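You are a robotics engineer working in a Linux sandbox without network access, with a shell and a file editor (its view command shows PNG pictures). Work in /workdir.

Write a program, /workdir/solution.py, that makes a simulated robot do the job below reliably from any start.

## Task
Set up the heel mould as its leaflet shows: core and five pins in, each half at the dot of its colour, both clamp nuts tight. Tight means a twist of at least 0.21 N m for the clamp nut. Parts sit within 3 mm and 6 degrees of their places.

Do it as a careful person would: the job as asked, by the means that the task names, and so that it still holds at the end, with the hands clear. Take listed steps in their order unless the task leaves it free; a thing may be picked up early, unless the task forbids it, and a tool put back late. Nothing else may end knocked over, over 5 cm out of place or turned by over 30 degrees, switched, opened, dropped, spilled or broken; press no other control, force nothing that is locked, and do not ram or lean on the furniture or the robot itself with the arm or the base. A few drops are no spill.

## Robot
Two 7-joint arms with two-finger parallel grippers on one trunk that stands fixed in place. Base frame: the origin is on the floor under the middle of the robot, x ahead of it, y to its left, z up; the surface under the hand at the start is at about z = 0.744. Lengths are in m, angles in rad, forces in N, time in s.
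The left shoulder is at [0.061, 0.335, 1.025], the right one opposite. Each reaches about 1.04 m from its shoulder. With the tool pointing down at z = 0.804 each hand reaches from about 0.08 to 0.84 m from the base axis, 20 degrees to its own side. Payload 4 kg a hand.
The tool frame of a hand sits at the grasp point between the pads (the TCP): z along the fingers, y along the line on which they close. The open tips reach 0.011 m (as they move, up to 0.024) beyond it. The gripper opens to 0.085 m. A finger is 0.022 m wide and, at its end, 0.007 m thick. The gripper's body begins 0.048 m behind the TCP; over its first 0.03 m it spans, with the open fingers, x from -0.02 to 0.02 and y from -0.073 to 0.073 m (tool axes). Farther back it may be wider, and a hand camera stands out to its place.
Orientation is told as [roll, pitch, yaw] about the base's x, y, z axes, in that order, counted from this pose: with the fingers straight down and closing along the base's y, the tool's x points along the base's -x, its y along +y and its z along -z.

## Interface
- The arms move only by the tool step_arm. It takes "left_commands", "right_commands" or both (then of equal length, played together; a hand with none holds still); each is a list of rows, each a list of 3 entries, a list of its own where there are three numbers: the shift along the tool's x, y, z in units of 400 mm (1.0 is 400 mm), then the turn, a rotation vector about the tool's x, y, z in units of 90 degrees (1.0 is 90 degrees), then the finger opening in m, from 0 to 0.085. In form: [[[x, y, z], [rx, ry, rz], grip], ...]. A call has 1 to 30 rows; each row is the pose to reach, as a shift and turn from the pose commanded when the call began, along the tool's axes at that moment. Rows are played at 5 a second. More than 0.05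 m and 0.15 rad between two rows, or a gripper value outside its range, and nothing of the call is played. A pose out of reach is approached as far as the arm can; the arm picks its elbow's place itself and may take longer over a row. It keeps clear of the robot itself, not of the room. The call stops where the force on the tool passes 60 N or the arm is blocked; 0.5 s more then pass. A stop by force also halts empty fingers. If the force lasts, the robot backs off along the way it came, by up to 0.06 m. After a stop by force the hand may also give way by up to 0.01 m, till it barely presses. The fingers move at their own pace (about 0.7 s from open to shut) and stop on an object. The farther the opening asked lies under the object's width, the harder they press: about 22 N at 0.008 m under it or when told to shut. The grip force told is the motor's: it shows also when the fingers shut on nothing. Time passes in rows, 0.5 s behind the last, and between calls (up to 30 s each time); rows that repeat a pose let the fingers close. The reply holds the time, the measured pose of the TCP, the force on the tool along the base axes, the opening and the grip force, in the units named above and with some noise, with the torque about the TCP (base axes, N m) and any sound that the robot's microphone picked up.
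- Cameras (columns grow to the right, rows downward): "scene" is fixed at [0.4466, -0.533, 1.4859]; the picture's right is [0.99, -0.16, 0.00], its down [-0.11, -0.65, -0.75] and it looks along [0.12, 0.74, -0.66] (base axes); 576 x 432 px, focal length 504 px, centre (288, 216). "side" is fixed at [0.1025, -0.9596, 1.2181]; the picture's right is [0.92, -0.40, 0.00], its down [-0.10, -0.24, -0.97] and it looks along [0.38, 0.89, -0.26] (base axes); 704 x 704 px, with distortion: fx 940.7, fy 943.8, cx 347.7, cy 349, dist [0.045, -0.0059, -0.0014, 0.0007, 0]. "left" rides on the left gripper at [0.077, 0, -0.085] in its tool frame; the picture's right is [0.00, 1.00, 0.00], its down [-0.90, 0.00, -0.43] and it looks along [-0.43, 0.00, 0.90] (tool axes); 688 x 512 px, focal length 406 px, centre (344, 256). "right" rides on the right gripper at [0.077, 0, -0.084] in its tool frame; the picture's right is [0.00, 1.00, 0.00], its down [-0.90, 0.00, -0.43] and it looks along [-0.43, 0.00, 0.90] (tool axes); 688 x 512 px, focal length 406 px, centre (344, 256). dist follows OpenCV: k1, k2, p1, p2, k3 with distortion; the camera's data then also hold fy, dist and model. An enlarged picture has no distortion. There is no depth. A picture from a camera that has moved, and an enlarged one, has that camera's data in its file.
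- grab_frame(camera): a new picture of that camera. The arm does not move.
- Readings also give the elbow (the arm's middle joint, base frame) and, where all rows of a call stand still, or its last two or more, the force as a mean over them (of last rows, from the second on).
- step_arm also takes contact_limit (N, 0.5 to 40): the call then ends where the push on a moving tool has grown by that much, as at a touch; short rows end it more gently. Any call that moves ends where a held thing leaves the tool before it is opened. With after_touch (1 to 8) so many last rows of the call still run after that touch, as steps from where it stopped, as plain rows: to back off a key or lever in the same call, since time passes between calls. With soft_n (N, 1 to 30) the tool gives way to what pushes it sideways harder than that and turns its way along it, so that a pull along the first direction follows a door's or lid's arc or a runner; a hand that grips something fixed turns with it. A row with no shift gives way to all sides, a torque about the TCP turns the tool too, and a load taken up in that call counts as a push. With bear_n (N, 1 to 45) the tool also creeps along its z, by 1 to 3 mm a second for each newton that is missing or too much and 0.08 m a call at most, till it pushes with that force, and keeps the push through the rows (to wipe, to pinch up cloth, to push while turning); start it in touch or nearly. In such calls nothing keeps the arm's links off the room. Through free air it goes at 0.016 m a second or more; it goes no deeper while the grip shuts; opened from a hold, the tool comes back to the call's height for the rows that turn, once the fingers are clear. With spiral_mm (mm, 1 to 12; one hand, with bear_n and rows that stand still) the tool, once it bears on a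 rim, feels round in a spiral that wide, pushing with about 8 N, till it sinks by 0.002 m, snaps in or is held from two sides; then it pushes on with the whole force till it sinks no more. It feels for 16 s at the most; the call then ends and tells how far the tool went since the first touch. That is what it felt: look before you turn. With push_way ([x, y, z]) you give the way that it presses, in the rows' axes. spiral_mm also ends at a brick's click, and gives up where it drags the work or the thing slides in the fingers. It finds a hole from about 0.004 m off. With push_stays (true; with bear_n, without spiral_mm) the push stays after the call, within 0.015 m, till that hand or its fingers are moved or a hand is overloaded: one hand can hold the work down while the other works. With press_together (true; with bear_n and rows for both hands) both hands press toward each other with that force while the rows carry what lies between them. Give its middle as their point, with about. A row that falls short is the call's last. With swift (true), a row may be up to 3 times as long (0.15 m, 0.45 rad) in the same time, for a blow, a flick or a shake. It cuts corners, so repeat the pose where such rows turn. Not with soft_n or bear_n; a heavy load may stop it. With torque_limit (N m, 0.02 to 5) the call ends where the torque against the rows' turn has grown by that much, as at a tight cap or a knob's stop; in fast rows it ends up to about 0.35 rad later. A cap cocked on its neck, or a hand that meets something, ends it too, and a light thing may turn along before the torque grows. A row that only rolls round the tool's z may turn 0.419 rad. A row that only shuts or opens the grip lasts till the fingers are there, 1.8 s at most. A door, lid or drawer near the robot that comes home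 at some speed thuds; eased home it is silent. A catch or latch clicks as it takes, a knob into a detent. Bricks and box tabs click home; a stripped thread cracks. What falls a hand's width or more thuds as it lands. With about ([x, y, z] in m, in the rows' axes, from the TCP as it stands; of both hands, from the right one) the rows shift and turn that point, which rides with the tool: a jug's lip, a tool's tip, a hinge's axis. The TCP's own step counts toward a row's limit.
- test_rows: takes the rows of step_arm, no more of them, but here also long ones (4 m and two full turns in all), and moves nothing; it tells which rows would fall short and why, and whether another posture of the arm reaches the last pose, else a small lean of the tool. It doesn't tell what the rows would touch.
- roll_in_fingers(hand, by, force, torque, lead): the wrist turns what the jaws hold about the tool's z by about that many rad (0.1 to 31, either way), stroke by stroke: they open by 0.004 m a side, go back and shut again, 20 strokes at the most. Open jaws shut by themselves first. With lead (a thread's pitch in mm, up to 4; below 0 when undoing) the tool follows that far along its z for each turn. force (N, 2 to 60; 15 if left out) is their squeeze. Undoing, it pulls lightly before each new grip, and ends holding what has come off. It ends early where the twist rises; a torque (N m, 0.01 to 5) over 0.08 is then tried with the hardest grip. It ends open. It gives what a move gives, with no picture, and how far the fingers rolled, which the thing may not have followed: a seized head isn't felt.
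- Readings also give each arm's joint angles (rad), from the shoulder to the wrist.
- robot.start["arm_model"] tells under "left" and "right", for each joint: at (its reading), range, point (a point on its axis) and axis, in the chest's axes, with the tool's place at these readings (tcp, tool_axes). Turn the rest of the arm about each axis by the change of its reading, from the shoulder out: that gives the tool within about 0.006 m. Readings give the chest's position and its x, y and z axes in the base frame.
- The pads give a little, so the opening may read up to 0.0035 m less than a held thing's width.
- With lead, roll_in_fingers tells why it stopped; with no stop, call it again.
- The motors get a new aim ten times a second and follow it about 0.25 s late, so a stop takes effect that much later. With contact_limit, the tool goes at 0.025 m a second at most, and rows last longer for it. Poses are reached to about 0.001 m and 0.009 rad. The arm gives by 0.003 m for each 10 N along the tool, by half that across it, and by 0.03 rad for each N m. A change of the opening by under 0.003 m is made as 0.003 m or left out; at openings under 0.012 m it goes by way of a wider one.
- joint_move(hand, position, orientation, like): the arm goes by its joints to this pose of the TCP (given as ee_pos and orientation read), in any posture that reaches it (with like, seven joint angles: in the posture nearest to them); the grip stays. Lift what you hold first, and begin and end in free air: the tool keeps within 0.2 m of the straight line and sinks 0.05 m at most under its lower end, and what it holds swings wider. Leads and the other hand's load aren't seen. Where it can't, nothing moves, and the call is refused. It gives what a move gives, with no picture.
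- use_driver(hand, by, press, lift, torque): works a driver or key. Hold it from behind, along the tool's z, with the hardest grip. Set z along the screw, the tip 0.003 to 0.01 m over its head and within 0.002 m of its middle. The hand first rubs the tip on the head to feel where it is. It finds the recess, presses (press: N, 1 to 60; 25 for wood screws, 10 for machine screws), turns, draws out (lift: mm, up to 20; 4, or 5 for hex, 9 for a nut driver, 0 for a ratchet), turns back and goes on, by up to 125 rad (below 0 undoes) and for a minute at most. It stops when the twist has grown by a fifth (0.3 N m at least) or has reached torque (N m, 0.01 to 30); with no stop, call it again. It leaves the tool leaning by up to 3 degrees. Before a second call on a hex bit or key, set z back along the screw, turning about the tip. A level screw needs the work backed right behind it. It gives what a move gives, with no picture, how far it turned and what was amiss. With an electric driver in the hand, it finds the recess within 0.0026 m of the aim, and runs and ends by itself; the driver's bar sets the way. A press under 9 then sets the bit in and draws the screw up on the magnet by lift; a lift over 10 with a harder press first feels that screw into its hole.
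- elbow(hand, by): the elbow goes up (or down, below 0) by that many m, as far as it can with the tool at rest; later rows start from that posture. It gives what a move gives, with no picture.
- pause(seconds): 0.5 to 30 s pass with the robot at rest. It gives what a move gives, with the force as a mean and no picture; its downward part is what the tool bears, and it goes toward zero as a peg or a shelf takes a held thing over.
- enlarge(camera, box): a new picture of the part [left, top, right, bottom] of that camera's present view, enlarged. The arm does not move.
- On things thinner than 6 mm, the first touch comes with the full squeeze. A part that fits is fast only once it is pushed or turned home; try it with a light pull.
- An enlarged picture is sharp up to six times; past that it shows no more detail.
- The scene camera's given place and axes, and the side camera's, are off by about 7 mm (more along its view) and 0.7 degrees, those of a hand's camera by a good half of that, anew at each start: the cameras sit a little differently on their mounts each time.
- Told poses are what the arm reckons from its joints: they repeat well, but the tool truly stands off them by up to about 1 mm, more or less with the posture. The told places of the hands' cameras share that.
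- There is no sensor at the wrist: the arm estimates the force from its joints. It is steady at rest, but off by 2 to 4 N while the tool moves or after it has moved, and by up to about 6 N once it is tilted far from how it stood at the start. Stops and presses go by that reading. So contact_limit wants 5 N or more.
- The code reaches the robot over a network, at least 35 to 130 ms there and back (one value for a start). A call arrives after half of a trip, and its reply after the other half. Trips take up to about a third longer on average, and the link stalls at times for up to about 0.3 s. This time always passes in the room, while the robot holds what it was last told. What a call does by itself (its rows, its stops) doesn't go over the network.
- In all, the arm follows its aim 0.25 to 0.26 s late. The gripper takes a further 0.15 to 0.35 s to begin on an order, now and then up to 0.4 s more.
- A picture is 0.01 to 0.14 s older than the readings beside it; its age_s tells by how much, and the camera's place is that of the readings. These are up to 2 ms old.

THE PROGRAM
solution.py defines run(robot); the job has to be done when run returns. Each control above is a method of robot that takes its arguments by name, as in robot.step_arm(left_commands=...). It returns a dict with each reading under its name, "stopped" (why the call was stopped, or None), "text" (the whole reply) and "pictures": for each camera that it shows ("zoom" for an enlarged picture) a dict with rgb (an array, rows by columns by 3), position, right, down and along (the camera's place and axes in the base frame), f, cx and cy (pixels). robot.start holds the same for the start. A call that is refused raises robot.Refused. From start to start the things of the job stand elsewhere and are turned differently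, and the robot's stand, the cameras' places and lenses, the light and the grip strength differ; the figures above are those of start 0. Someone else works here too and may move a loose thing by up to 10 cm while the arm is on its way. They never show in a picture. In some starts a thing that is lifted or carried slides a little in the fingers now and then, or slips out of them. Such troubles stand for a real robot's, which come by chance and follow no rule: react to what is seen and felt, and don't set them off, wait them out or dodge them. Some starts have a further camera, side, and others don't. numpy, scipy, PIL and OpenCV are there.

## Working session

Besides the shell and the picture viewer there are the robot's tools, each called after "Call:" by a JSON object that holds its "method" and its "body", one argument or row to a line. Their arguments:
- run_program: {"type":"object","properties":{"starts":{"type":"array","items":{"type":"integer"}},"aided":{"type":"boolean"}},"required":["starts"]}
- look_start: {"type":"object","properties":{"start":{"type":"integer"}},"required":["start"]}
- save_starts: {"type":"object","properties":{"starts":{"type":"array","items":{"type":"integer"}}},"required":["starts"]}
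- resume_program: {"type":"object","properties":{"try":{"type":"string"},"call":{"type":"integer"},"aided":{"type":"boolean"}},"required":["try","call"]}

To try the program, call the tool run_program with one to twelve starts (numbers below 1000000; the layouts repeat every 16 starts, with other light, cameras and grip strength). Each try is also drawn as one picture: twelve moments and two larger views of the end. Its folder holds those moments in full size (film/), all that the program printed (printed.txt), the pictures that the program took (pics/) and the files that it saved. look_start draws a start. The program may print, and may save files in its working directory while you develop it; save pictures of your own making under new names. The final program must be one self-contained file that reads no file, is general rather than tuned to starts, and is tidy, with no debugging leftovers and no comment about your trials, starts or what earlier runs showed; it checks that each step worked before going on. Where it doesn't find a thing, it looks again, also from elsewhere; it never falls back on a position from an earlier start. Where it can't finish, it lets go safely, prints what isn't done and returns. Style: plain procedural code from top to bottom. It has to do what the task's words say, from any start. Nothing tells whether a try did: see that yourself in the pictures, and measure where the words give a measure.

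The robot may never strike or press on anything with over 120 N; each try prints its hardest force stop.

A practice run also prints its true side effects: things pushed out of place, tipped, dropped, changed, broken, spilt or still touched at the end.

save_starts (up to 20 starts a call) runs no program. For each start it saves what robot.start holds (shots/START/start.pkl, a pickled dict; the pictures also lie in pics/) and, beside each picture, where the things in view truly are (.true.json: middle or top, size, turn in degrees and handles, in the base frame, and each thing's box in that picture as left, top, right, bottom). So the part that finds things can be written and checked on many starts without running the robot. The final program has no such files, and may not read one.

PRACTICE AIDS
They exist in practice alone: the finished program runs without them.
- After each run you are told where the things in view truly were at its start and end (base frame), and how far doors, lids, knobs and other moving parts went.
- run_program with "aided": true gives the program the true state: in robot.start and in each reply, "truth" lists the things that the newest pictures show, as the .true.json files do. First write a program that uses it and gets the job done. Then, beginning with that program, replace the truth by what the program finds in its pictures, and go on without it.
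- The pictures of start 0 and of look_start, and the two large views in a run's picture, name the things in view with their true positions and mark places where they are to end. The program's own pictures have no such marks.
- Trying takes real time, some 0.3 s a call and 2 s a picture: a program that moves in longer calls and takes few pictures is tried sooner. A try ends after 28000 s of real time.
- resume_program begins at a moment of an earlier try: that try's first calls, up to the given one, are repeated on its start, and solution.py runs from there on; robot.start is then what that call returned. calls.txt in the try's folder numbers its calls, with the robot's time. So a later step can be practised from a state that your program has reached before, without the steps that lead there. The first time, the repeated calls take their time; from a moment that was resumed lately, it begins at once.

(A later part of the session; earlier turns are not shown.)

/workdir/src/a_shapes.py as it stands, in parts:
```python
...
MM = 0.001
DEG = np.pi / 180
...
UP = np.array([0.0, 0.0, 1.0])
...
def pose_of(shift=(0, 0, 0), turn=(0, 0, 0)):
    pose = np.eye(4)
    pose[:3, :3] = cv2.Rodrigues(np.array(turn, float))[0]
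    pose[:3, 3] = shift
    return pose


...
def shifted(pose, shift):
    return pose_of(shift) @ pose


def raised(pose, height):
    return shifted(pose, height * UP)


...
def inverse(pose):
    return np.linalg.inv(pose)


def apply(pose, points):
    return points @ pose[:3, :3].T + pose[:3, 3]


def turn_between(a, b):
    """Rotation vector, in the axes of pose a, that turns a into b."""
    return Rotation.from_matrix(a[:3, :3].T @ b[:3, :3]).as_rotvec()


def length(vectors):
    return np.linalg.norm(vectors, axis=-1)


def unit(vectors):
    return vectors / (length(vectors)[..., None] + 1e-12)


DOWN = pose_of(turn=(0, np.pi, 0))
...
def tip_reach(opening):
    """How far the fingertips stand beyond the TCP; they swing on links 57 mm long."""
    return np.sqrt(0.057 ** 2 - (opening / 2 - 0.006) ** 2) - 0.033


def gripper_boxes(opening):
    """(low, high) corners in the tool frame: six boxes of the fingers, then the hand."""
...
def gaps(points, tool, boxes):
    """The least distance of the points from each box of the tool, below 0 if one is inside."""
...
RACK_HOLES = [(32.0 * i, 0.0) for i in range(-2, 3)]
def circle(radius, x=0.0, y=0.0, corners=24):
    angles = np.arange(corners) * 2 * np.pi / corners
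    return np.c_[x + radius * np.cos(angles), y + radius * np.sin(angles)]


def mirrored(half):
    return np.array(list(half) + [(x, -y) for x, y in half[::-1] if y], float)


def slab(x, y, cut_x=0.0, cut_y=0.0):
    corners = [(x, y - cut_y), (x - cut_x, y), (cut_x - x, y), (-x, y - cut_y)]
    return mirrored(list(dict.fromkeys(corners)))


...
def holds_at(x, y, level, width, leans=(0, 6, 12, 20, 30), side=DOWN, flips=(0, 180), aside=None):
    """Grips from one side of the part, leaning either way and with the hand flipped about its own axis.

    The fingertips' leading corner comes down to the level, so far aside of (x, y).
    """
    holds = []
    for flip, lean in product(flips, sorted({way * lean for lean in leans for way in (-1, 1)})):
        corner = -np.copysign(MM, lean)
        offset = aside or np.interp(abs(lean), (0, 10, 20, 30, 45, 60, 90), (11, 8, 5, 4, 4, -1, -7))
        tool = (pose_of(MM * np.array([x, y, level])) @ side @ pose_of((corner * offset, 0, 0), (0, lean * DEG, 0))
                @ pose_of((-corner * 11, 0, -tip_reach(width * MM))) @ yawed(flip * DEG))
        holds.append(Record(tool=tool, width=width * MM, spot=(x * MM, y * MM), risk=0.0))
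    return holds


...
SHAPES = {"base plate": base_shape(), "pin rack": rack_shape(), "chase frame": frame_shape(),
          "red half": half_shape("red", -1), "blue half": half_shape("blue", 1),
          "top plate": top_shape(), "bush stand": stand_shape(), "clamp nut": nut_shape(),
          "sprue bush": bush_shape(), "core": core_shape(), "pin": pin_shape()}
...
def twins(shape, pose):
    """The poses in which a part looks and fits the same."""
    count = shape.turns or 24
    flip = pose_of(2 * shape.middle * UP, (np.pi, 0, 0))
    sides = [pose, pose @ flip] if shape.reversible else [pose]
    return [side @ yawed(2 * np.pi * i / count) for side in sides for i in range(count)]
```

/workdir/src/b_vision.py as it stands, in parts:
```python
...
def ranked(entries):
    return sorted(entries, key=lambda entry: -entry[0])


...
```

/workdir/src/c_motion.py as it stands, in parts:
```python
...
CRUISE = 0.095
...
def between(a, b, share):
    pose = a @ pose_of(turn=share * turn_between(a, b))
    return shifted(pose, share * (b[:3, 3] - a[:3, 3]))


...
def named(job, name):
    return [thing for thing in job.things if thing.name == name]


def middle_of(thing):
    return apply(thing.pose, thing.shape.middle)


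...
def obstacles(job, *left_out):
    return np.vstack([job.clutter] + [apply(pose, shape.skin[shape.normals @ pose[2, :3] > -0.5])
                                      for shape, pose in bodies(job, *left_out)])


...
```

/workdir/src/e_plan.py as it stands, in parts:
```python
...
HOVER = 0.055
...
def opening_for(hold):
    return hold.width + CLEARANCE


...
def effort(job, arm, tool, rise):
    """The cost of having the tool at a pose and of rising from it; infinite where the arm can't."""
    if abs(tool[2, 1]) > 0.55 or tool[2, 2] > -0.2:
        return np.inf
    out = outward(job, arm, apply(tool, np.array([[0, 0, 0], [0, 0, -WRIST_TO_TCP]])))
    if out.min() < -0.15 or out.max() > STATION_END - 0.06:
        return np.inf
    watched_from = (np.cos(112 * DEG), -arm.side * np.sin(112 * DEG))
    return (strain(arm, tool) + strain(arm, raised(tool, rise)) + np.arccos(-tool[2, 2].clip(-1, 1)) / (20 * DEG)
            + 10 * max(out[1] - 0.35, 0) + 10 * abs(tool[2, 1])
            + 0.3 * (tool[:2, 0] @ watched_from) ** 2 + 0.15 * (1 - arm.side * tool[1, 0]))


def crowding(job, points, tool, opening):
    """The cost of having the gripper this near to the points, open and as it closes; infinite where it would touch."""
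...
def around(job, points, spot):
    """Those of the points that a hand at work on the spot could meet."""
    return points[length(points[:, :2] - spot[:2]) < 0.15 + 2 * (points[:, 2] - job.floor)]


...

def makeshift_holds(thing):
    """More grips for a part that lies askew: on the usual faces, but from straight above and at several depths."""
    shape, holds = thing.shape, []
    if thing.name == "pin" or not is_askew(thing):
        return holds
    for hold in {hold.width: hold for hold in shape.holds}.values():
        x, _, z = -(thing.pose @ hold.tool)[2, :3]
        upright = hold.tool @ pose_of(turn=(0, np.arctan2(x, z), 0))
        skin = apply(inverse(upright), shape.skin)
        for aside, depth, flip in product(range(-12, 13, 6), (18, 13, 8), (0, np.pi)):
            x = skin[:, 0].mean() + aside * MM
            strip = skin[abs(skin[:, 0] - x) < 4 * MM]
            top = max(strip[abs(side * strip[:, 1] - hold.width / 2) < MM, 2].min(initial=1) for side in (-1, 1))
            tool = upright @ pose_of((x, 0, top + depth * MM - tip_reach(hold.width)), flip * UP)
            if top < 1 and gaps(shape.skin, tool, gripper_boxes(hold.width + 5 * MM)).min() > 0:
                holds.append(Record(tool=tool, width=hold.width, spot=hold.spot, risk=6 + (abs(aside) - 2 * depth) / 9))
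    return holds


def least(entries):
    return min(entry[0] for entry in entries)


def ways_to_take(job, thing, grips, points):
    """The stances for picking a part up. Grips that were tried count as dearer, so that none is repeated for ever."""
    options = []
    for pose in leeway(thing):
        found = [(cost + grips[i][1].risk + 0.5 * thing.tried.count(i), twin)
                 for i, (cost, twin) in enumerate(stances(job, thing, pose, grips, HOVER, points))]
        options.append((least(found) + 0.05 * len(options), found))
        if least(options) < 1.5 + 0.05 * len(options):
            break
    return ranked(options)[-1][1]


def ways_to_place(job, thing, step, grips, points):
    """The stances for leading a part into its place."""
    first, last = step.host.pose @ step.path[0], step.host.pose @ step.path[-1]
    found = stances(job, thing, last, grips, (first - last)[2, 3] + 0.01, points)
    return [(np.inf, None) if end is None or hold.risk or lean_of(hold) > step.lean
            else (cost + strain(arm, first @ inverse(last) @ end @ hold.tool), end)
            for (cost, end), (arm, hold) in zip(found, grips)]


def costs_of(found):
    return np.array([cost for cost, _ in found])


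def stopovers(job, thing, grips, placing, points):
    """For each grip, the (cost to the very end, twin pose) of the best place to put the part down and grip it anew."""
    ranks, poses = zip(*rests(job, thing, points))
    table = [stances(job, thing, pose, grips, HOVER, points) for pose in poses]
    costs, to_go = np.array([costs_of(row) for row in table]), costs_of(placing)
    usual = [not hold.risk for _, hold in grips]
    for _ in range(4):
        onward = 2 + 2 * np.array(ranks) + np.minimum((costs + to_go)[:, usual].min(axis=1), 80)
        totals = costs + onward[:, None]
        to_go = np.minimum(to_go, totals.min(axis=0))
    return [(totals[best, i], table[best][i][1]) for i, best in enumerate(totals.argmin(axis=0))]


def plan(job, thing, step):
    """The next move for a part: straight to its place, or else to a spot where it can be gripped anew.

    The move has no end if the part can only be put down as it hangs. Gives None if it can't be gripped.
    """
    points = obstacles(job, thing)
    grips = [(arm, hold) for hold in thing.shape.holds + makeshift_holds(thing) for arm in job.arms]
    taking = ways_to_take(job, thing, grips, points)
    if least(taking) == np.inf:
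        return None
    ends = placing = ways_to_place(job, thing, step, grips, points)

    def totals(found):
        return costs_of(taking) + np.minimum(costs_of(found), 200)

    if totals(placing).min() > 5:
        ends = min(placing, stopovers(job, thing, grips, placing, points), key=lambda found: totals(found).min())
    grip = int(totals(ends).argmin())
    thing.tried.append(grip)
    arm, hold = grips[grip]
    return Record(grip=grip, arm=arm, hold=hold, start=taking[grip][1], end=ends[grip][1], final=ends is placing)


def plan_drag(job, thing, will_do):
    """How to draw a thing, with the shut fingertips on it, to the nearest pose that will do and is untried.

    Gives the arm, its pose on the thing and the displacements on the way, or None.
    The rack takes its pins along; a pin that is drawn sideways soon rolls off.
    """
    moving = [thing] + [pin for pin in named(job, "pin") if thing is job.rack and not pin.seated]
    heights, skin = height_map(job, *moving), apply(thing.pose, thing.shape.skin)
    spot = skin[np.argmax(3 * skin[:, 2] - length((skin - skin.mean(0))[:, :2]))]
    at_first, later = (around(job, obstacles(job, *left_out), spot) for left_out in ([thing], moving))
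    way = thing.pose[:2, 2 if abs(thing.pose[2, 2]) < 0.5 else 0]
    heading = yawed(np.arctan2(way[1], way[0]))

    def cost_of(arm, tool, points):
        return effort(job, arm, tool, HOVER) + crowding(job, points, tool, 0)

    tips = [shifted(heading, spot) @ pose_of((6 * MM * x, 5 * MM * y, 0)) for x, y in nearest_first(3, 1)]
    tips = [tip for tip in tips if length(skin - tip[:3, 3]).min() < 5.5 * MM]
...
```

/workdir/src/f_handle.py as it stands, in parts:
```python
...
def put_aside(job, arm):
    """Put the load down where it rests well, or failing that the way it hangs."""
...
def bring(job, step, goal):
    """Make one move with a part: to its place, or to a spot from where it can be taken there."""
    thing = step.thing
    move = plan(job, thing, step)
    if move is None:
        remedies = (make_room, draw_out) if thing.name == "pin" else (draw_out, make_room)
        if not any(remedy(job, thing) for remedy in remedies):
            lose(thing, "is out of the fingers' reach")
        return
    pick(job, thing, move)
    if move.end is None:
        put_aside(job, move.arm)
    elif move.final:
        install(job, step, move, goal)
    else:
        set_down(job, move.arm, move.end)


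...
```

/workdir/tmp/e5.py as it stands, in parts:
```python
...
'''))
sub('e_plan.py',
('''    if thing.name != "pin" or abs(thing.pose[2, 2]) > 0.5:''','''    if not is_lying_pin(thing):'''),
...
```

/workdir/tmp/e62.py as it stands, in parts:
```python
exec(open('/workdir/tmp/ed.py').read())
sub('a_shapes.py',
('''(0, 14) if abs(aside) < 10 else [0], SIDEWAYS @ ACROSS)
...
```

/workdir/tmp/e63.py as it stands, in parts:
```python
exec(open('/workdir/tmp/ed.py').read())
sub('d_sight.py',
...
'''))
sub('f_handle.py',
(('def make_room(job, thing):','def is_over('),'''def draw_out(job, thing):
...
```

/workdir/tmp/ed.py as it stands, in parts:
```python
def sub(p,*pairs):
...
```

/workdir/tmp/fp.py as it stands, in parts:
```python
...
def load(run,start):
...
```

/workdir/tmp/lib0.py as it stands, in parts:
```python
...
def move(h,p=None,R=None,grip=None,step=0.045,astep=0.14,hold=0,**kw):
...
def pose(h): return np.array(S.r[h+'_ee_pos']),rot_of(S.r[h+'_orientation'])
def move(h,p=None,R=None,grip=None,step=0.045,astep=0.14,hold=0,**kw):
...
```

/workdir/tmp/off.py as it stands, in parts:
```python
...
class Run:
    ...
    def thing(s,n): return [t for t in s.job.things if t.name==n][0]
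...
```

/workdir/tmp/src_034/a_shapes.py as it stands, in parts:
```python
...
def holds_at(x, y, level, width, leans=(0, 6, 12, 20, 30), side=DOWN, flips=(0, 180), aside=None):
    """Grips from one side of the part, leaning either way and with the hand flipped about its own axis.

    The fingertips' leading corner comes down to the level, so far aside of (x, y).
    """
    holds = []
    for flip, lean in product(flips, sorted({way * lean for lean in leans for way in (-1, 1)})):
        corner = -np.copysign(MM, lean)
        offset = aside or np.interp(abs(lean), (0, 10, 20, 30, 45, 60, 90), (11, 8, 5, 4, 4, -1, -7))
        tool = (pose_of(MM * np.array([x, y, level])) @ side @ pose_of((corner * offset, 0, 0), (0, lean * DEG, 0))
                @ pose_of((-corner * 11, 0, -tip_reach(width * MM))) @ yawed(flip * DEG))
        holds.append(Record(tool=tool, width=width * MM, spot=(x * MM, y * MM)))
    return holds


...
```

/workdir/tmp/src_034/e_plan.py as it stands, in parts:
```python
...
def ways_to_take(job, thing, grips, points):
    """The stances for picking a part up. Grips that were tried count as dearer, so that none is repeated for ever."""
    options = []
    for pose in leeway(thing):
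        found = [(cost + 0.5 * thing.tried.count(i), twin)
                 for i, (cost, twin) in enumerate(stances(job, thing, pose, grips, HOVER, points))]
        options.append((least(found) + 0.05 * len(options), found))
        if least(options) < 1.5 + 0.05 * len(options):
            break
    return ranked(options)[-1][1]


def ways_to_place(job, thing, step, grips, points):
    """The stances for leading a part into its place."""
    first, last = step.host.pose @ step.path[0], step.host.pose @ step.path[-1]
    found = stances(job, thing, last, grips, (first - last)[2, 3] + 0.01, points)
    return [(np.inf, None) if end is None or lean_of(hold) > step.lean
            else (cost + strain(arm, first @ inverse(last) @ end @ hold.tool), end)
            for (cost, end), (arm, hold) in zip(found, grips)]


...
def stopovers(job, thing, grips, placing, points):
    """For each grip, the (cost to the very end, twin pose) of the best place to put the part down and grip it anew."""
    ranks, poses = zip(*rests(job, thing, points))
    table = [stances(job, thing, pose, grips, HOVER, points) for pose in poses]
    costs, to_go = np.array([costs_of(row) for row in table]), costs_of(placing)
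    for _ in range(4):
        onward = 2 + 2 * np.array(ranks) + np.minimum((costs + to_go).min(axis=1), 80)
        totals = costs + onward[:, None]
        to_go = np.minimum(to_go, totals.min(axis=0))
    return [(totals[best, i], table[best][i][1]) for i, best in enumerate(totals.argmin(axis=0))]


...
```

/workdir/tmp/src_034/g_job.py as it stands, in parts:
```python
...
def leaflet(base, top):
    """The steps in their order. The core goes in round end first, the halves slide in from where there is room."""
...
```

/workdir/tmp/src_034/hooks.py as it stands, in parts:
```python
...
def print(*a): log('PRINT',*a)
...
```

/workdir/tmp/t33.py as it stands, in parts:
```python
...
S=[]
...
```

```bash
cd /workdir && export OMP_NUM_THREADS=1 OPENBLAS_NUM_THREADS=1; cat > tmp/phys.py <<'EOF'
# own toy physics from own drawings: where might a slipped part come to lie?
exec(open('/workdir/tmp/off.py').read())
import mujoco
def ring(inner,outer_r,lo,hi,c=(0,0)):
    out=[]
    for a,b in zip(inner,np.roll(inner,-1,0)):
        A,B=c+unit(a-c)*outer_r,c+unit(b-c)*outer_r
        out.append(MM*np.array([(*p,z) for p in (a,b,A,B) for z in (lo,hi)]))
    return out
def box(x0,x1,y0,y1,z0,z1): return MM*np.array(list(product((x0,x1),(y0,y1),(z0,z1))),float)
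def clipx(o,x0,x1,y0,y1,z0,z1):
    _,p=cv2.intersectConvexConvex(np.float32(o),np.float32([(x0,y0),(x1,y0),(x1,y1),(x0,y1)]))
    return MM*np.array([(*q,z) for q in p[:,0] for z in (z0,z1)],float)
def holed(o,xs,rs,z0,z1):
    out=[];x=o[:,0].min()
    for c,r in zip(xs,rs):
        R=r+0.3
        out+=[clipx(o,x,c-R,-99,99,z0,z1),clipx(o,c-R,c+R,R,99,z0,z1),clipx(o,c-R,c+R,-99,-R,z0,z1)]+ring(circle(r*1.04,c,0,10),R*1.5,z0,z1,np.array((c,0.)));x=c+R
    return out+[clipx(o,x,999,-99,99,z0,z1)]
def pieces(n):
    sh=SHAPES[n]; S=[s.corners for s in sh.solids]
    if n=='base plate':
        o=mirrored([(-21.9,12.4),(-1.0,13.3),(5.6,12.3),(10.5,9.5),(13.7,5.1),(14.8,0)])
        return S[2:]+[box(-106,106,-76,76,-22.2,-12),box(-106,-23,-76,76,-12,0),box(16,106,-76,76,-12,0),box(-23,16,14,76,-12,0),box(-23,16,-76,-14,-12,0)]+ring(o,40,-12,0,np.array((-3.,0)))
    if n=='top plate': return holed(slab(82.1,29.1,10.1,10.1),(-65,0,65),(5,6.6,5),0,14)
    if n=='pin rack': return holed(slab(80,15),[x for x,_ in RACK_HOLES],[3]*5,5,16)+[box(-80,80,-15,15,0,5)]
    if n=='bush stand': return holed(slab(20,20),[0],[7],0,20)
    if n=='chase frame':
        e=holed(mirrored([(82.1,30),(52,51.8),(43.6,51.8)]),[65],[6.1],0,13); return e+[p*(-1,1,1) for p in e]+S[2:]
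    return S
PIECES={n:pieces(n) for n in SHAPES}
def q(p): return Rotation.from_matrix(p[:3,:3]).as_quat()[[3,0,1,2]]
def st(v): return ' '.join(f'{x:.6g}' for x in np.ravel(v))
def model(j,t):
    A=''.join(f'<mesh name="{n}{i}" vertex="{st(p)}"/>' for n in PIECES for i,p in enumerate(PIECES[n]))
    G=lambda n:''.join(f'<geom type="mesh" mesh="{n}{i}"/>' for i in range(len(PIECES[n])))
    B=''.join(f'<body pos="{st(o.pose[:3,3])}" quat="{st(q(o.pose))}">{G(o.name)}</body>' for o in j.things if o is not t and o.pose is not None)
    return mujoco.MjModel.from_xml_string(f'<mujoco><option timestep="0.001" cone="elliptic" integrator="implicitfast"/><default><geom density="3000" condim="6" friction="0.5 0.002 0.0001" solref="0.004 1"/></default><asset>{A}</asset><worldbody><geom type="plane" size="2 2 1" pos="0 0 {j.floor}"/><body><freejoint/>{G(t.name)}</body>{B}</worldbody></mujoco>')
def fall(m,pose,v,w):
    d=mujoco.MjData(m); d.qpos[:]=np.r_[pose[:3,3],q(pose)]; d.qvel[:]=np.r_[v,w]
    for k in range(25):
        mujoco.mj_step(m,d,100)
        if k>3 and abs(d.qvel).max()<0.02: break
    return pose_of(d.qpos[:3],Rotation.from_quat(d.qpos[[4,5,6,3]]).as_rotvec())
def scenes(runs):
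    for run,start in runs:
        r=Run(run,start); j=r.job; j.rack=r.thing('pin rack')
        for k,step in enumerate(leaflet(j.base,r.thing('top plate'))):
            t=next(t for t in named(j,step.name) if not t.seated); goal=step.host.pose@step.goal
            if t.pose is not None: yield (run,start,k),j,t,step,goal
            t.pose,t.seated=goal,True
def drop(m,j,t,goal,rng,home):
    s=rng.uniform(-0.15,1.15); u=np.clip(s,0,1)
    p=between(home,goal if t.shape.turns==1 else min(twins(t.shape,goal),key=lambda g:length(turn_between(home,g))),u)
    p=raised(p,j.floor+CRUISE-apply(p,t.shape.corners)[:,2].min()-(0 if s==u else rng.uniform(0,0.06 if s<0 else 0.015)))
    v=unit((goal-home)[:3,3]*(1,1,0))*rng.uniform(0,0.2)*(s==u)+rng.normal(0,0.02,3)
    return fall(m,p,v,rng.normal(0,1,3)*min(3,0.05/t.shape.radius))
RUNS=[(31,s) for s in (0,17,19,20,21)]+[(33,s) for s in (34,38,39,40,41,44,46,47)]+[(35,s) for s in (42,43,45)]
EOF
cat > tmp/t61.py <<'EOF'
exec(open('/workdir/tmp/phys.py').read())
part=int(sys.argv[1]); rng=np.random.default_rng(part); out=[]
for key,j,t,step,goal in scenes(RUNS[part::2]):
    m=model(j,t); home=t.pose; pts=obstacles(j,t)
    for i in range(4 if t.name=='pin' else 10):
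        t.pose=drop(m,j,t,goal,rng,home)
        n=len(t.shape.holds)*2
        grips=[(a,h) for h in t.shape.holds+makeshift_holds(t) for a in j.arms]
        c=costs_of(ways_to_take(j,t,grips,pts))
        out.append((key,t.name,t.pose,c[:n].min(),c.min()))
pickle.dump(out,open(f'/workdir/tmp/falls{part}.pkl','wb'))
EOF
time (python3 tmp/t61.py 0 & python3 tmp/t61.py 1; wait)
```

```text
Still running in the background as job /tmp/bash_jobs.1000/ccabf064fe4a (pid 13891).
```

```bash
cd /workdir && export OMP_NUM_THREADS=1 OPENBLAS_NUM_THREADS=1; cat /tmp/bash_jobs.1000/ccabf064fe4a/stderr | tail -5; cat > tmp/t62.py <<'EOF'
exec(open('/workdir/tmp/off.py').read())
F=sum((pickle.load(open(f'/workdir/tmp/falls{p}.pkl','rb')) for p in (0,1)),[])
J={}
for n in SHAPES:
    R=[f for f in F if f[1]==n]
    if not R: continue
    print(n,len(R),'old inf',sum(f[3]==np.inf for f in R),'new inf',sum(f[4]==np.inf for f in R),'askew',sum(abs(f[2][2,:3]).max()<.998 for f in R),'upside',sum(f[2][2,2]<-.5 for f in R))
    for f in R:
        if f[4]==np.inf and n!='pin':
            k=f[0][:2]; j=J.setdefault(k,None) or Run(*k).job; J[k]=j
            b=inverse(j.base.pose)@f[2]
            print('   ',f[0],np.round(apply(f[2],SHAPES[n].middle)*1e3-(0,0,j.floor*1e3)),np.round(apply(b,SHAPES[n].middle)*1e3)[:2],np.round(f[2][2,:3],2))
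EOF
python3 tmp/t62.py
```

```text
real	18m20.171s
user	33m21.038s
sys	0m0.797s
chase frame 160 old inf 16 new inf 10 askew 108 upside 0
    (33, 38, 6) [596.  72.  66.] [ 8. 22.] [0.   0.76 0.65]
    (35, 43, 6) [ 655. -141.   64.] [-5. 25.] [-0.    0.72  0.69]
    (33, 34, 6) [ 651. -152.   69.] [13. 16.] [0.   0.84 0.54]
    (33, 39, 6) [612. -39.  68.] [10. 18.] [0.   0.82 0.57]
    (33, 39, 6) [ 645. -131.   46.] [98. 59.] [0.32 0.46 0.83]
    (33, 39, 6) [ 641. -125.   47.] [93. 55.] [0.34 0.46 0.82]
    (33, 39, 6) [ 648. -142.   45.] [109.  63.] [0.32 0.44 0.84]
    (35, 42, 6) [ 596. -134.   39.] [56.  7.] [ 0.15 -0.11  0.98]
    (35, 42, 6) [ 596. -135.   39.] [57.  7.] [ 0.14 -0.13  0.98]
    (35, 45, 6) [ 577. -132.   69.] [19. 17.] [0.   0.83 0.56]
red half 160 old inf 10 new inf 7 askew 76 upside 7
    (31, 0, 7) [529. 210.  20.] [-118.  -99.] [ 0.  1. -0.]
    (31, 0, 7) [517. 167.  13.] [ -77. -115.] [ 0.  0. -1.]
    (31, 21, 7) [783.  70.  26.] [-91.  86.] [ 0.07  0.69 -0.72]
    (35, 43, 7) [527. -64.  20.] [ -71. -109.] [ 0.  1. -0.]
    (31, 17, 7) [594. -39.  45.] [-65.  -9.] [ 0.04 -0.51  0.86]
    (35, 42, 7) [495.  39.  13.] [-105. -112.] [ 0.  0. -1.]
    (35, 45, 7) [538. -48.  46.] [-66. -23.] [ 0.07 -0.45  0.89]
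blue half 160 old inf 19 new inf 14 askew 78 upside 16
    (31, 19, 8) [750.  79.  27.] [-17.  89.] [-0.09  0.72 -0.68]
    (31, 21, 8) [837. 180.  13.] [-205.  131.] [ 0. -0.  1.]
    (33, 44, 8) [701.  -7.  34.] [-15.  81.] [ 0.47  0.12 -0.87]
    (33, 44, 8) [709. -15.  30.] [-7. 88.] [ 0.23  0.46 -0.86]
    (33, 47, 8) [727. 113.  28.] [-58.  89.] [-0.14  0.6  -0.78]
    (31, 20, 8) [665.  44.  20.] [-58. 103.] [ 0. -1. -0.]
    (33, 34, 8) [ 678. -154.   55.] [12. 43.] [ 0. -1.  0.]
    (33, 34, 8) [752. -42.  33.] [-107.  106.] [ 0.32 -0.94  0.06]
    (33, 39, 8) [717.  64.  13.] [-102.  113.] [ 0. -0. -1.]
    (33, 39, 8) [704.  38.  22.] [-76. 102.] [-0.    0.56 -0.83]
    (33, 39, 8) [736. -38.  23.] [ -3. 141.] [-0.01  0.65 -0.76]
    (33, 41, 8) [661. 117.  50.] [-58.  18.] [ 0.08 -0.02  1.  ]
    (33, 46, 8) [625.  89.  44.] [-62.  35.] [0.   0.58 0.81]
    (35, 42, 8) [692. -42.  25.] [-46.  92.] [-0.05  0.66 -0.75]
top plate 160 old inf 14 new inf 8 askew 76 upside 0
    (31, 19, 9) [641. 109.  71.] [-50. -19.] [-0.   -0.58  0.81]
    (33, 44, 9) [634. -12.  75.] [-16.  14.] [-0.    0.77  0.64]
    (33, 47, 9) [622.  71.  71.] [-23. -18.] [ 0.   -0.59  0.8 ]
    (35, 43, 9) [ 644. -130.   76.] [-15.  13.] [-0.    0.8   0.61]
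    (31, 17, 9) [495. -58.  29.] [ -36. -106.] [-0. -1. -0.]
    (31, 17, 9) [482. -32.   7.] [ -61. -121.] [0. 0. 1.]
    (31, 20, 9) [542.  48.  70.] [-61. -19.] [-0.37 -0.65  0.67]
    (33, 34, 9) [ 646. -139.   77.] [ 0. 10.] [-0.01  0.85  0.53]
clamp nut 320 old inf 15 new inf 13 askew 107 upside 64
    (31, 19, 11) [600.  -9.  37.] [ 66. -63.] [-0.13 -0.99  0.  ]
    (31, 19, 12) [571.  31.  12.] [ 26. -91.] [0.18 0.68 0.71]
    (31, 21, 11) [ 784. -117.   14.] [ 96. 101.] [-0.79  0.61  0.  ]
    (31, 21, 11) [636. -94.  37.] [ 84. -48.] [-0.99 -0.14  0.  ]
    (31, 21, 11) [ 717. -137.    9.] [121.  36.] [-0.  0. -1.]
    (33, 40, 12) [684.  44.  14.] [-90.  91.] [-0.79 -0.61  0.  ]
    (33, 40, 12) [ 614. -171.   12.] [123.  17.] [-0.68 -0.18  0.71]
    (33, 47, 12) [604. -81.  12.] [128. -45.] [0.68 0.18 0.71]
    (31, 17, 11) [ 489. -162.   14.] [  69. -101.] [ 0.92 -0.38  0.  ]
    (33, 41, 12) [564. -64.  12.] [116. -90.] [-0.18 -0.68  0.71]
    (33, 46, 11) [547. -66.  31.] [ 96. -37.] [-0.  0. -1.]
    (33, 46, 12) [584.  59.  77.] [-31.  -4.] [-0.99  0.13  0.  ]
    (35, 42, 11) [ 713. -130.   14.] [ 39. 123.] [-0.61 -0.79  0.  ]
sprue bush 160 old inf 24 new inf 17 askew 119 upside 38
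    (31, 0, 10) [729.  74.  13.] [34. 89.] [0.99 0.13 0.  ]
    (31, 21, 10) [823. -50.  11.] [ 26. 135.] [-0.2  -0.85  0.48]
    (31, 21, 10) [776. -83.  11.] [63. 90.] [-0.53  0.7   0.48]
    (31, 21, 10) [ 804. -132.   11.] [109. 122.] [0.53 0.69 0.48]
    (33, 38, 10) [677. -26.  11.] [111.  98.] [ 0.11 -0.87  0.48]
    (33, 38, 10) [593. -37.  11.] [117.  13.] [ 0.16 -0.86  0.48]
    (33, 40, 10) [ 722. -127.   17.] [ 82. 126.] [-0.57  0.01 -0.82]
    (33, 40, 10) [684.  24.  13.] [-70.  90.] [0.61 0.79 0.  ]
    (35, 43, 10) [ 723. -154.   13.] [ 2. 94.] [ 0.91 -0.42  0.  ]
    (31, 17, 10) [ 552. -220.   11.] [119. -32.] [ 0.53 -0.7   0.48]
    (33, 39, 10) [590.  22.  75.] [-49. -10.] [-0.38  0.92  0.  ]
    (33, 41, 10) [843.  99.  13.] [-29. 198.] [ 0.38 -0.92  0.  ]
    (33, 41, 10) [752.  40.  11.] [ 24. 104.] [0.87 0.12 0.48]
    (33, 41, 10) [738.  84.  13.] [-21.  92.] [0.38 0.92 0.  ]
    (33, 41, 10) [742.  84.  13.] [-21.  96.] [-0.61  0.79  0.  ]
    (33, 46, 10) [686.  -4.  11.] [ 28. 100.] [0.12 0.87 0.48]
    (33, 46, 10) [713.  22.  13.] [  2. 125.] [0.13 0.99 0.  ]
core 160 old inf 16 new inf 8 askew 32 upside 11
    (31, 0, 0) [636. 105.  30.] [-5. -1.] [0.14 0.68 0.72]
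    (33, 38, 0) [571.  84.  30.] [-5. -2.] [0.14 0.65 0.75]
    (33, 44, 0) [618. -28.  31.] [-2. -4.] [-0.36  0.59  0.72]
    (35, 43, 0) [527. -36.  20.] [ -99. -111.] [ 0.68 -0.   -0.73]
    (31, 17, 0) [ 594. -100.   31.] [-4. -3.] [0.21 0.6  0.77]
    (31, 20, 0) [559. -15.  35.] [ 2. -2.] [0.54 0.61 0.59]
    (33, 46, 0) [584.  32.  31.] [-4. -4.] [0.25 0.63 0.74]
    (35, 42, 0) [598. -73.  30.] [-5.  2.] [ 0.11 -0.58  0.81]
pin 320 old inf 57 new inf 57 askew 316 upside 5
```

```bash
cd /workdir && export OMP_NUM_THREADS=1 OPENBLAS_NUM_THREADS=1; cat > tmp/e1.py <<'EOF'
exec(open('/workdir/tmp/ed.py').read())
sub('a_shapes.py',('''spot=(x * MM, y * MM), risk=0.0))''','''spot=(x * MM, y * MM)))'''))
sub('e_plan.py',
(('''def makeshift_holds(thing):''','''def least(entries):'''),''),
('''cost + grips[i][1].risk + 0.5''','''cost + 0.5'''),
('''end is None or hold.risk or lean_of''','''end is None or lean_of'''),
('''    usual = [not hold.risk for _, hold in grips]
''',''),
('''(costs + to_go)[:, usual].min''','''(costs + to_go).min'''),
('''    if abs(tool[2, 1]) > 0.55 or tool[2, 2] > -0.2:''','''    if abs(tool[2, 1]) > 0.87 or tool[2, 2] > -0.2:'''),
(('''def plan(job, thing, step):''','''def plan_drag('''),'''def plan(job, thing, step):
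    """The next move for a part: straight to its place, or else to a spot where it can be gripped anew, or None."""
    points, grips = obstacles(job, thing), list(product(job.arms, thing.shape.holds))
    taking = ways_to_take(job, thing, grips, points)
    if least(taking) == np.inf:
        return None
    ends = placing = ways_to_place(job, thing, step, grips, points)

    def totals(found):
        return costs_of(taking) + costs_of(found)

    if totals(placing).min() > 5:
        ends = min(placing, stopovers(job, thing, grips, placing, points), key=lambda found: totals(found).min())
    grip = int(totals(ends).argmin())
    if totals(ends)[grip] == np.inf:
        return None
    thing.tried.append(grip)
    arm, hold = grips[grip]
    return Record(grip=grip, arm=arm, hold=hold, start=taking[grip][1], end=ends[grip][1], final=ends is placing)


def pinch(shape, tips):
    """The (cost, hold) of shutting the fingers with their tips at a pose on the part.

    It is cheap where the pads meet the part squarely, opposite each other and near its middle.
    """
    skin = apply(inverse(tips), shape.skin)
    caught = (abs(skin[:, 0]) < 10 * MM) & (abs(skin[:, 1]) < 24 * MM) & (skin[:, 2] < -MM)
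    if not caught.any():
        return np.inf, None
    low, high = skin[caught, 1].min(), skin[caught, 1].max()
    contacts = [caught & (abs(skin[:, 1] - end) < MM) for end in (low, high)]
    first, second = (skin[contact].mean(0) for contact in contacts)
    square = min(unit(second - first)[1] ** 2, *(abs(shape.normals[each] @ tips[:3, 1]).max() for each in contacts))
    hold = Record(tool=tips @ pose_of((0, (low + high) / 2, -tip_reach(high - low))), width=high - low)
    if square < 0.7 or gaps(shape.skin, hold.tool, gripper_boxes(hold.width + 5 * MM)).min() < 0:
        return np.inf, None
    return 10 * (1 - square) + length((first + second) / 2 - skin.mean(0)) / (5 * MM), hold


def plan_snatch(job, thing):
    """The best untried move that takes a part from above, however it lies, or None."""
    points, options = around(job, obstacles(job, thing), middle_of(thing)), []
    top = np.r_[middle_of(thing)[:2], apply(thing.pose, thing.shape.corners)[:, 2].max()]
    for grip in product((-1, 0, 1), (-1, 0, 1), (8, 13, 18, 23), range(0, 360, 15), (-20, 0, 20)):
        x, y, depth, yaw, lean = grip
        tips = pose_of(top, yaw * DEG * UP) @ DOWN
        tips = tips @ pose_of(np.r_[0.3 * thing.shape.radius * np.array([x, y]), depth * MM], (0, lean * DEG, 0))
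        cost, hold = pinch(thing.shape, inverse(thing.pose) @ tips)
        if hold is not None:
            tool = thing.pose @ hold.tool
            cost += crowding(job, points, tool, opening_for(hold)) + thing.tried.count(grip) - depth / 10
            options += [(cost + effort(job, arm, tool, HOVER), Record(grip=grip, arm=arm, hold=hold, start=thing.pose))
                        for arm in job.arms if cost < np.inf]
    return ranked(options)[-1][1] if options and least(options) < np.inf else None


'''))
sub('f_handle.py',
('''    if move.end is None:
        put_aside(job, move.arm)
    elif move.final:
''','''    if move.final:
'''))
EOF
python3 tmp/e1.py && python3 build.py && cat > tmp/t63.py <<'EOF'
exec(open('/workdir/tmp/phys.py').read())
def hand_model(j,t,tool,opening):
    A=''.join(f'<mesh name="{n}{i}" vertex="{st(p)}"/>' for n in PIECES for i,p in enumerate(PIECES[n]))
    G=lambda n:''.join(f'<geom type="mesh" mesh="{n}{i}"/>' for i in range(len(PIECES[n])))
    B=''.join(f'<body pos="{st(o.pose[:3,3])}" quat="{st(q(o.pose))}">{G(o.name)}</body>' for o in j.things if o is not t and o.pose is not None)
    F=''.join(f'<body gravcomp="1"><joint name="f{s}" type="slide" axis="0 {-s} 0" damping="250" armature="1" range="0 {opening/2}"/><geom type="box" contype="2" conaffinity="1" priority="1" friction="0.8 0.003 0.0001" size="0.011 0.0035 0.019" pos="0 {s*(opening/2+.0035)} {tip_reach(opening-.005)-.019}"/></body>' for s in (-1,1))
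    H=f'<body gravcomp="1" pos="{st(tool[:3,3])}"><joint name="z" type="slide" axis="0 0 1" damping="2000" armature="5"/><inertial pos="0 0 0" mass="1" diaginertia="1 1 1"/><body quat="{st(q(tool))}">{F}</body></body>'
    return mujoco.MjModel.from_xml_string(f'<mujoco><option timestep="0.001" cone="elliptic" impratio="20" integrator="implicitfast"/><default><geom density="5000" condim="4" friction="0.4 0.002 0.0001" solref="0.003 1" solimp="0.98 0.995 0.001"/></default><asset>{A}</asset><worldbody><geom type="plane" size="2 2 1" pos="0 0 {j.floor}"/><body><freejoint/>{G(t.name)}</body>{B}{H}</worldbody><equality><joint joint1="f-1" joint2="f1"/></equality><actuator><motor joint="f-1"/><motor joint="f1"/><position joint="z" kp="8000"/></actuator></mujoco>')
def grab(j,t,tool,opening):
    m=hand_model(j,t,tool,opening); d=mujoco.MjData(m); d.qpos[:7]=np.r_[t.pose[:3,3],q(t.pose)]
    d.ctrl[:2]=12; mujoco.mj_step(m,d,400); d.ctrl[:2]=25; mujoco.mj_step(m,d,400); w=opening-2*d.qpos[-1]
    for k in range(100): d.ctrl[2]=k*.001; mujoco.mj_step(m,d,12)
    mujoco.mj_step(m,d,800)
    return w,opening-2*d.qpos[-1],pose_of(d.qpos[:3],Rotation.from_quat(d.qpos[[4,5,6,3]]).as_rotvec())
if __name__=='__main__':
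  part=int(sys.argv[1]); F=pickle.load(open(f'/workdir/tmp/falls{part}.pkl','rb')); rng=np.random.default_rng(0)
  for key,j,t,step,goal in scenes(RUNS[part::2]):
    for f in F:
        if f[0]==key and f[3]==np.inf and t.name!='pin':
            t.pose=f[2]; t.tried=[]; txt=f'{key} {t.name} {np.round(f[2][2,:3],1)}'; t0=time.time()
            for k in range(4):
                c=least(ways_to_take(j,t,list(product(j.arms,t.shape.holds)),obstacles(j,t)))
                if c<np.inf: txt+=f' usual {c:.0f}'; break
                mv=plan_snatch(j,t)
                if mv is None: txt+=' NONE'; break
                was=t.pose; w,w2,t.pose=grab(j,t,shifted(t.pose@mv.hold.tool,rng.normal(0,.0004,3)),opening_for(mv.hold))
                ok=(apply(t.pose,t.shape.middle)-apply(was,t.shape.middle))[2]>.04
                txt+=f' | {mv.hold.width*1e3:.0f}>{w*1e3:.0f}>{w2*1e3:.0f} {length(turn_between(was,t.pose))/DEG:.0f}d '+('ok' if ok else 'lost')
                if ok: break
            print(txt,f'{time.time()-t0:.0f}s',flush=True)
EOF
(python3 tmp/t63.py 0 > tmp/o0.txt & python3 tmp/t63.py 1 > tmp/o1.txt; wait); cat tmp/o0.txt tmp/o1.txt | sed -E 's/^\(([0-9]+), ([0-9]+), [0-9]+\) ([a-z ]+) \[/\3 \2 [/; s/  +/ /g' | sort
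```

```text
2135 lines
blue half 0 [-0.2 -0.8 0.5] | 20>23>16 32d ok 0s
blue half 19 [-0.1 0.7 -0.7] NONE 0s
blue half 20 [ 0. -1. -0.] | 27>27>27 2d ok 0s
blue half 20 [-0. -0.5 -0.8] | 47>49>-1 4d lost | 16>19>15 26d ok 1s
blue half 21 [ 0. -0. 1.] | 26>29>29 3d ok 1s
blue half 34 [ 0. -1. 0.] | 26>26>26 0d ok 0s
blue half 34 [ 0.3 -0.9 0.1] | 27>28>27 2d ok 1s
blue half 34 [-0.1 -0.8 0.6] | 18>22>16 27d ok 0s
blue half 39 [ 0. -0. -1.] | 16>16>16 2d ok 1s
blue half 39 [-0. 0.6 -0.8] | 22>-1>-1 34d lost NONE 2s
blue half 39 [-0. 0.6 -0.8] | 30>29>28 6d ok 1s
blue half 40 [ 0. -0.5 -0.9] | 22>22>18 14d ok 1s
blue half 40 [-0. -0.8 0.6] | 21>24>18 22d ok 0s
blue half 41 [ 0.1 -0. 1. ] | 24>27>27 4d ok 1s
blue half 42 [-0. 0.7 -0.7] | 29>20>17 35d ok 1s
blue half 44 [ 0.2 0.5 -0.9] | 20>22>20 10d ok 1s
blue half 44 [ 0.5 0.1 -0.9] | 15>15>15 2d ok 1s
blue half 46 [0. 0.6 0.8] usual 8 0s
blue half 47 [-0.1 0.6 -0.8] | 25>26>17 29d ok 1s
chase frame 0 [-0.2 0.1 1. ] | 12>12>11 9d ok 1s
chase frame 17 [ 0.1 -0.1 1. ] | 11>12>12 3d ok 1s
chase frame 21 [0.1 0.1 1. ] | 12>11>12 4d ok 1s
chase frame 34 [0. 0.8 0.5] | 19>19>13 33d ok 1s
chase frame 38 [0. 0.8 0.6] | 18>18>14 38d ok 1s
chase frame 39 [0. 0.8 0.6] | 19>19>13 36d ok 1s
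chase frame 39 [0.3 0.4 0.8] | 14>16>16 1d ok 0s
chase frame 39 [0.3 0.5 0.8] | 14>15>15 2d ok 0s
chase frame 39 [0.3 0.5 0.8] | 15>15>15 2d ok 0s
chase frame 41 [ 0.1 -0. 1. ] | 13>17>-1 4d lost | 12>12>11 4d ok 1s
chase frame 41 [ 0.2 -0. 1. ] | 13>16>-1 5d lost | 12>14>-1 2d lost | 12>13>-1 3d lost | 12>14>-1 3d lost 2s
chase frame 42 [ 0.1 -0.1 1. ] | 11>12>12 2d ok 0s
chase frame 42 [ 0.1 -0.1 1. ] | 12>12>11 8d ok 1s
chase frame 42 [ 0.2 -0.1 1. ] | 12>14>-1 1d lost | 11>12>12 8d ok 1s
chase frame 43 [-0. 0.7 0.7] | 19>19>13 46d ok 0s
chase frame 45 [0. 0.8 0.6] | 17>17>13 34d ok 1s
clamp nut 17 [ 0.9 -0.4 0. ] | 31>31>31 0d ok 7s
clamp nut 19 [-0.1 -1. 0. ] | 31>31>31 0d ok 5s
clamp nut 19 [0.2 0.7 0.7] | 30>30>30 2d ok 7s
clamp nut 21 [-0. 0. -1.] | 29>29>29 0d ok 5s
clamp nut 21 [-0.8 0.6 0. ] | 30>29>29 4d ok 5s
clamp nut 21 [-1. -0.1 0. ] | 30>30>30 3d ok 4s
clamp nut 34 [ 0.2 -0.1 -1. ] | 29>29>29 3d ok 7s
clamp nut 40 [-0.7 -0.2 0.7] | 29>29>29 2d ok 6s
clamp nut 40 [-0.8 -0.6 0. ] | 29>29>29 1d ok 6s
clamp nut 41 [-0.2 -0.7 0.7] | 31>31>31 1d ok 5s
clamp nut 42 [-0.6 -0.8 0. ] | 18>18>18 4d ok 6s
clamp nut 46 [-0. 0. -1.] | 29>29>29 1d ok 7s
clamp nut 46 [-1. 0.1 0. ] | 19>18>18 8d ok 2s
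clamp nut 47 [-0.1 1. 0. ] | 31>31>31 0d ok 7s
clamp nut 47 [0.7 0.2 0.7] | 30>30>29 3d ok 5s
core 0 [0.1 0.7 0.7] | 43>43>43 1d ok 2s
core 17 [0.2 0.6 0.8] | 35>35>33 8d ok 2s
core 20 [-0.5 -0.8 0.4] | 31>33>30 8d ok 1s
core 20 [0.5 0.6 0.6] | 35>37>31 16d ok 2s
core 34 [-0.4 -0.4 0.8] | 31>32>26 22d ok 2s
core 38 [0.1 0.6 0.7] | 43>45>44 1d ok 2s
core 41 [-0.4 0.8 0.4] | 31>33>30 7d ok 1s
core 42 [ 0.1 -0.6 0.8] | 42>43>43 0d ok 2s
core 43 [ 0.7 -0. -0.7] | 25>26>26 2d ok 2s
core 44 [-0. 0.4 0.9] | 33>35>34 2d ok 3s
core 44 [-0.3 0.5 0.8] | 33>34>30 10d ok 1s
core 44 [-0.4 0.6 0.7] | 36>40>39 2d ok 1s
core 45 [-0.3 -0.9 0.3] | 36>37>37 1d ok 1s
core 46 [0.3 0.6 0.7] | 37>38>38 1d ok 2s
core 47 [-0.4 -0.8 0.5] | 39>39>39 2d ok 1s
core 47 [-0.5 0.5 0.7] | 30>33>27 17d ok 1s
red half 0 [ 0. 0. -1.] | 29>32>32 0d ok 1s
red half 0 [ 0. 1. -0.] | 28>28>28 1d ok 1s
red half 17 [ 0. -0.5 0.9] | 43>43>-1 0d lost | 43>44>-1 6d lost | 39>38>-1 3d lost | 43>42>-1 8d lost 3s
red half 21 [ 0.1 0.7 -0.7] | 13>16>15 8d ok 0s
red half 21 [0.1 0. 1. ] | 43>41>41 4d ok 1s
red half 40 [0.1 0. 1. ] | 24>26>26 3d ok 1s
red half 42 [ 0. 0. -1.] | 28>31>31 1d ok 1s
red half 43 [ 0. 1. -0.] | 26>26>26 1d ok 1s
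red half 45 [ 0.1 -0.4 0.9] | 23>20>16 27d ok 1s
red half 47 [0.1 0. 1. ] | 22>27>25 4d ok 1s
sprue bush 0 [1. 0.1 0. ] | 28>28>28 4d ok 7s
sprue bush 17 [ 0.5 -0.7 0.5] | 28>28>28 0d ok 6s
sprue bush 21 [-0.2 -0.9 0.5] | 21>23>22 1d ok 5s
sprue bush 21 [-0.5 0.7 0.5] | 21>22>14 27d ok 6s
sprue bush 21 [0.5 0.7 0.5] | 30>30>30 1d ok 3s
sprue bush 34 [ 0.7 -0.5 0.5] | 26>26>26 2d ok 7s
sprue bush 38 [ 0.1 -0.9 0.5] | 26>26>26 1d ok 5s
sprue bush 38 [ 0.2 -0.9 0.5] | 24>24>-1 160d lost usual 1 6s
sprue bush 39 [-0.4 0.9 0. ] | 26>26>26 3d ok 2s
sprue bush 40 [-0.6 0. -0.8] | 28>27>27 2d ok 6s
sprue bush 40 [0.6 0.8 0. ] | 28>28>28 0d ok 6s
sprue bush 40 [0.8 0.3 0.5] | 30>30>30 1d ok 4s
sprue bush 41 [ 0.4 -0.9 0. ] | 26>26>26 5d ok 3s
sprue bush 41 [-0.1 1. -0.1] | 26>26>26 3d ok 4s
sprue bush 41 [-0.6 0.8 0. ] | 19>20>12 26d ok 7s
sprue bush 41 [-0.9 -0.4 0. ] | 23>25>24 1d ok 7s
sprue bush 41 [0.4 0.9 0. ] | 26>26>25 5d ok 7s
sprue bush 41 [0.9 0.1 0.5] | 28>28>28 1d ok 6s
sprue bush 42 [0.1 1. 0. ] | 27>27>27 1d ok 3s
sprue bush 43 [ 0.9 -0.4 0. ] | 30>30>29 2d ok 7s
sprue bush 44 [0.8 0.6 0. ] | 26>26>26 1d ok 7s
sprue bush 46 [0.1 0.9 0.5] | 26>26>26 3d ok 7s
sprue bush 46 [0.1 1. 0. ] | 28>28>28 3d ok 5s
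sprue bush 46 [0.9 0.4 0. ] | 26>26>26 1d ok 7s
top plate 17 [-0. -0.4 0.9] NONE 0s
top plate 17 [-0. -1. -0.] | 14>14>14 1d ok 1s
top plate 17 [0. 0. 1.] NONE 0s
top plate 19 [-0. -0.6 0.8] usual 8 0s
top plate 20 [-0.4 -0.6 0.7] | 9>-1>-1 46d lost usual 1 0s
top plate 21 [-0.3 -0.3 0.9] NONE 0s
top plate 34 [-0. 0.8 0.5] | 33>36>14 39d ok 1s
top plate 40 [-0.3 -0. 0.9] NONE 0s
top plate 40 [-0.3 0.2 0.9] NONE 0s
top plate 43 [-0. 0.8 0.6] | 29>32>14 38d ok 0s
top plate 44 [-0. 0.8 0.6] | 29>33>14 41d ok 1s
top plate 46 [-0.3 0.3 0.9] NONE 0s
top plate 47 [ 0. -0.6 0.8] usual 9 0s
top plate 47 [-0.3 0. 0.9] NONE 0s
```

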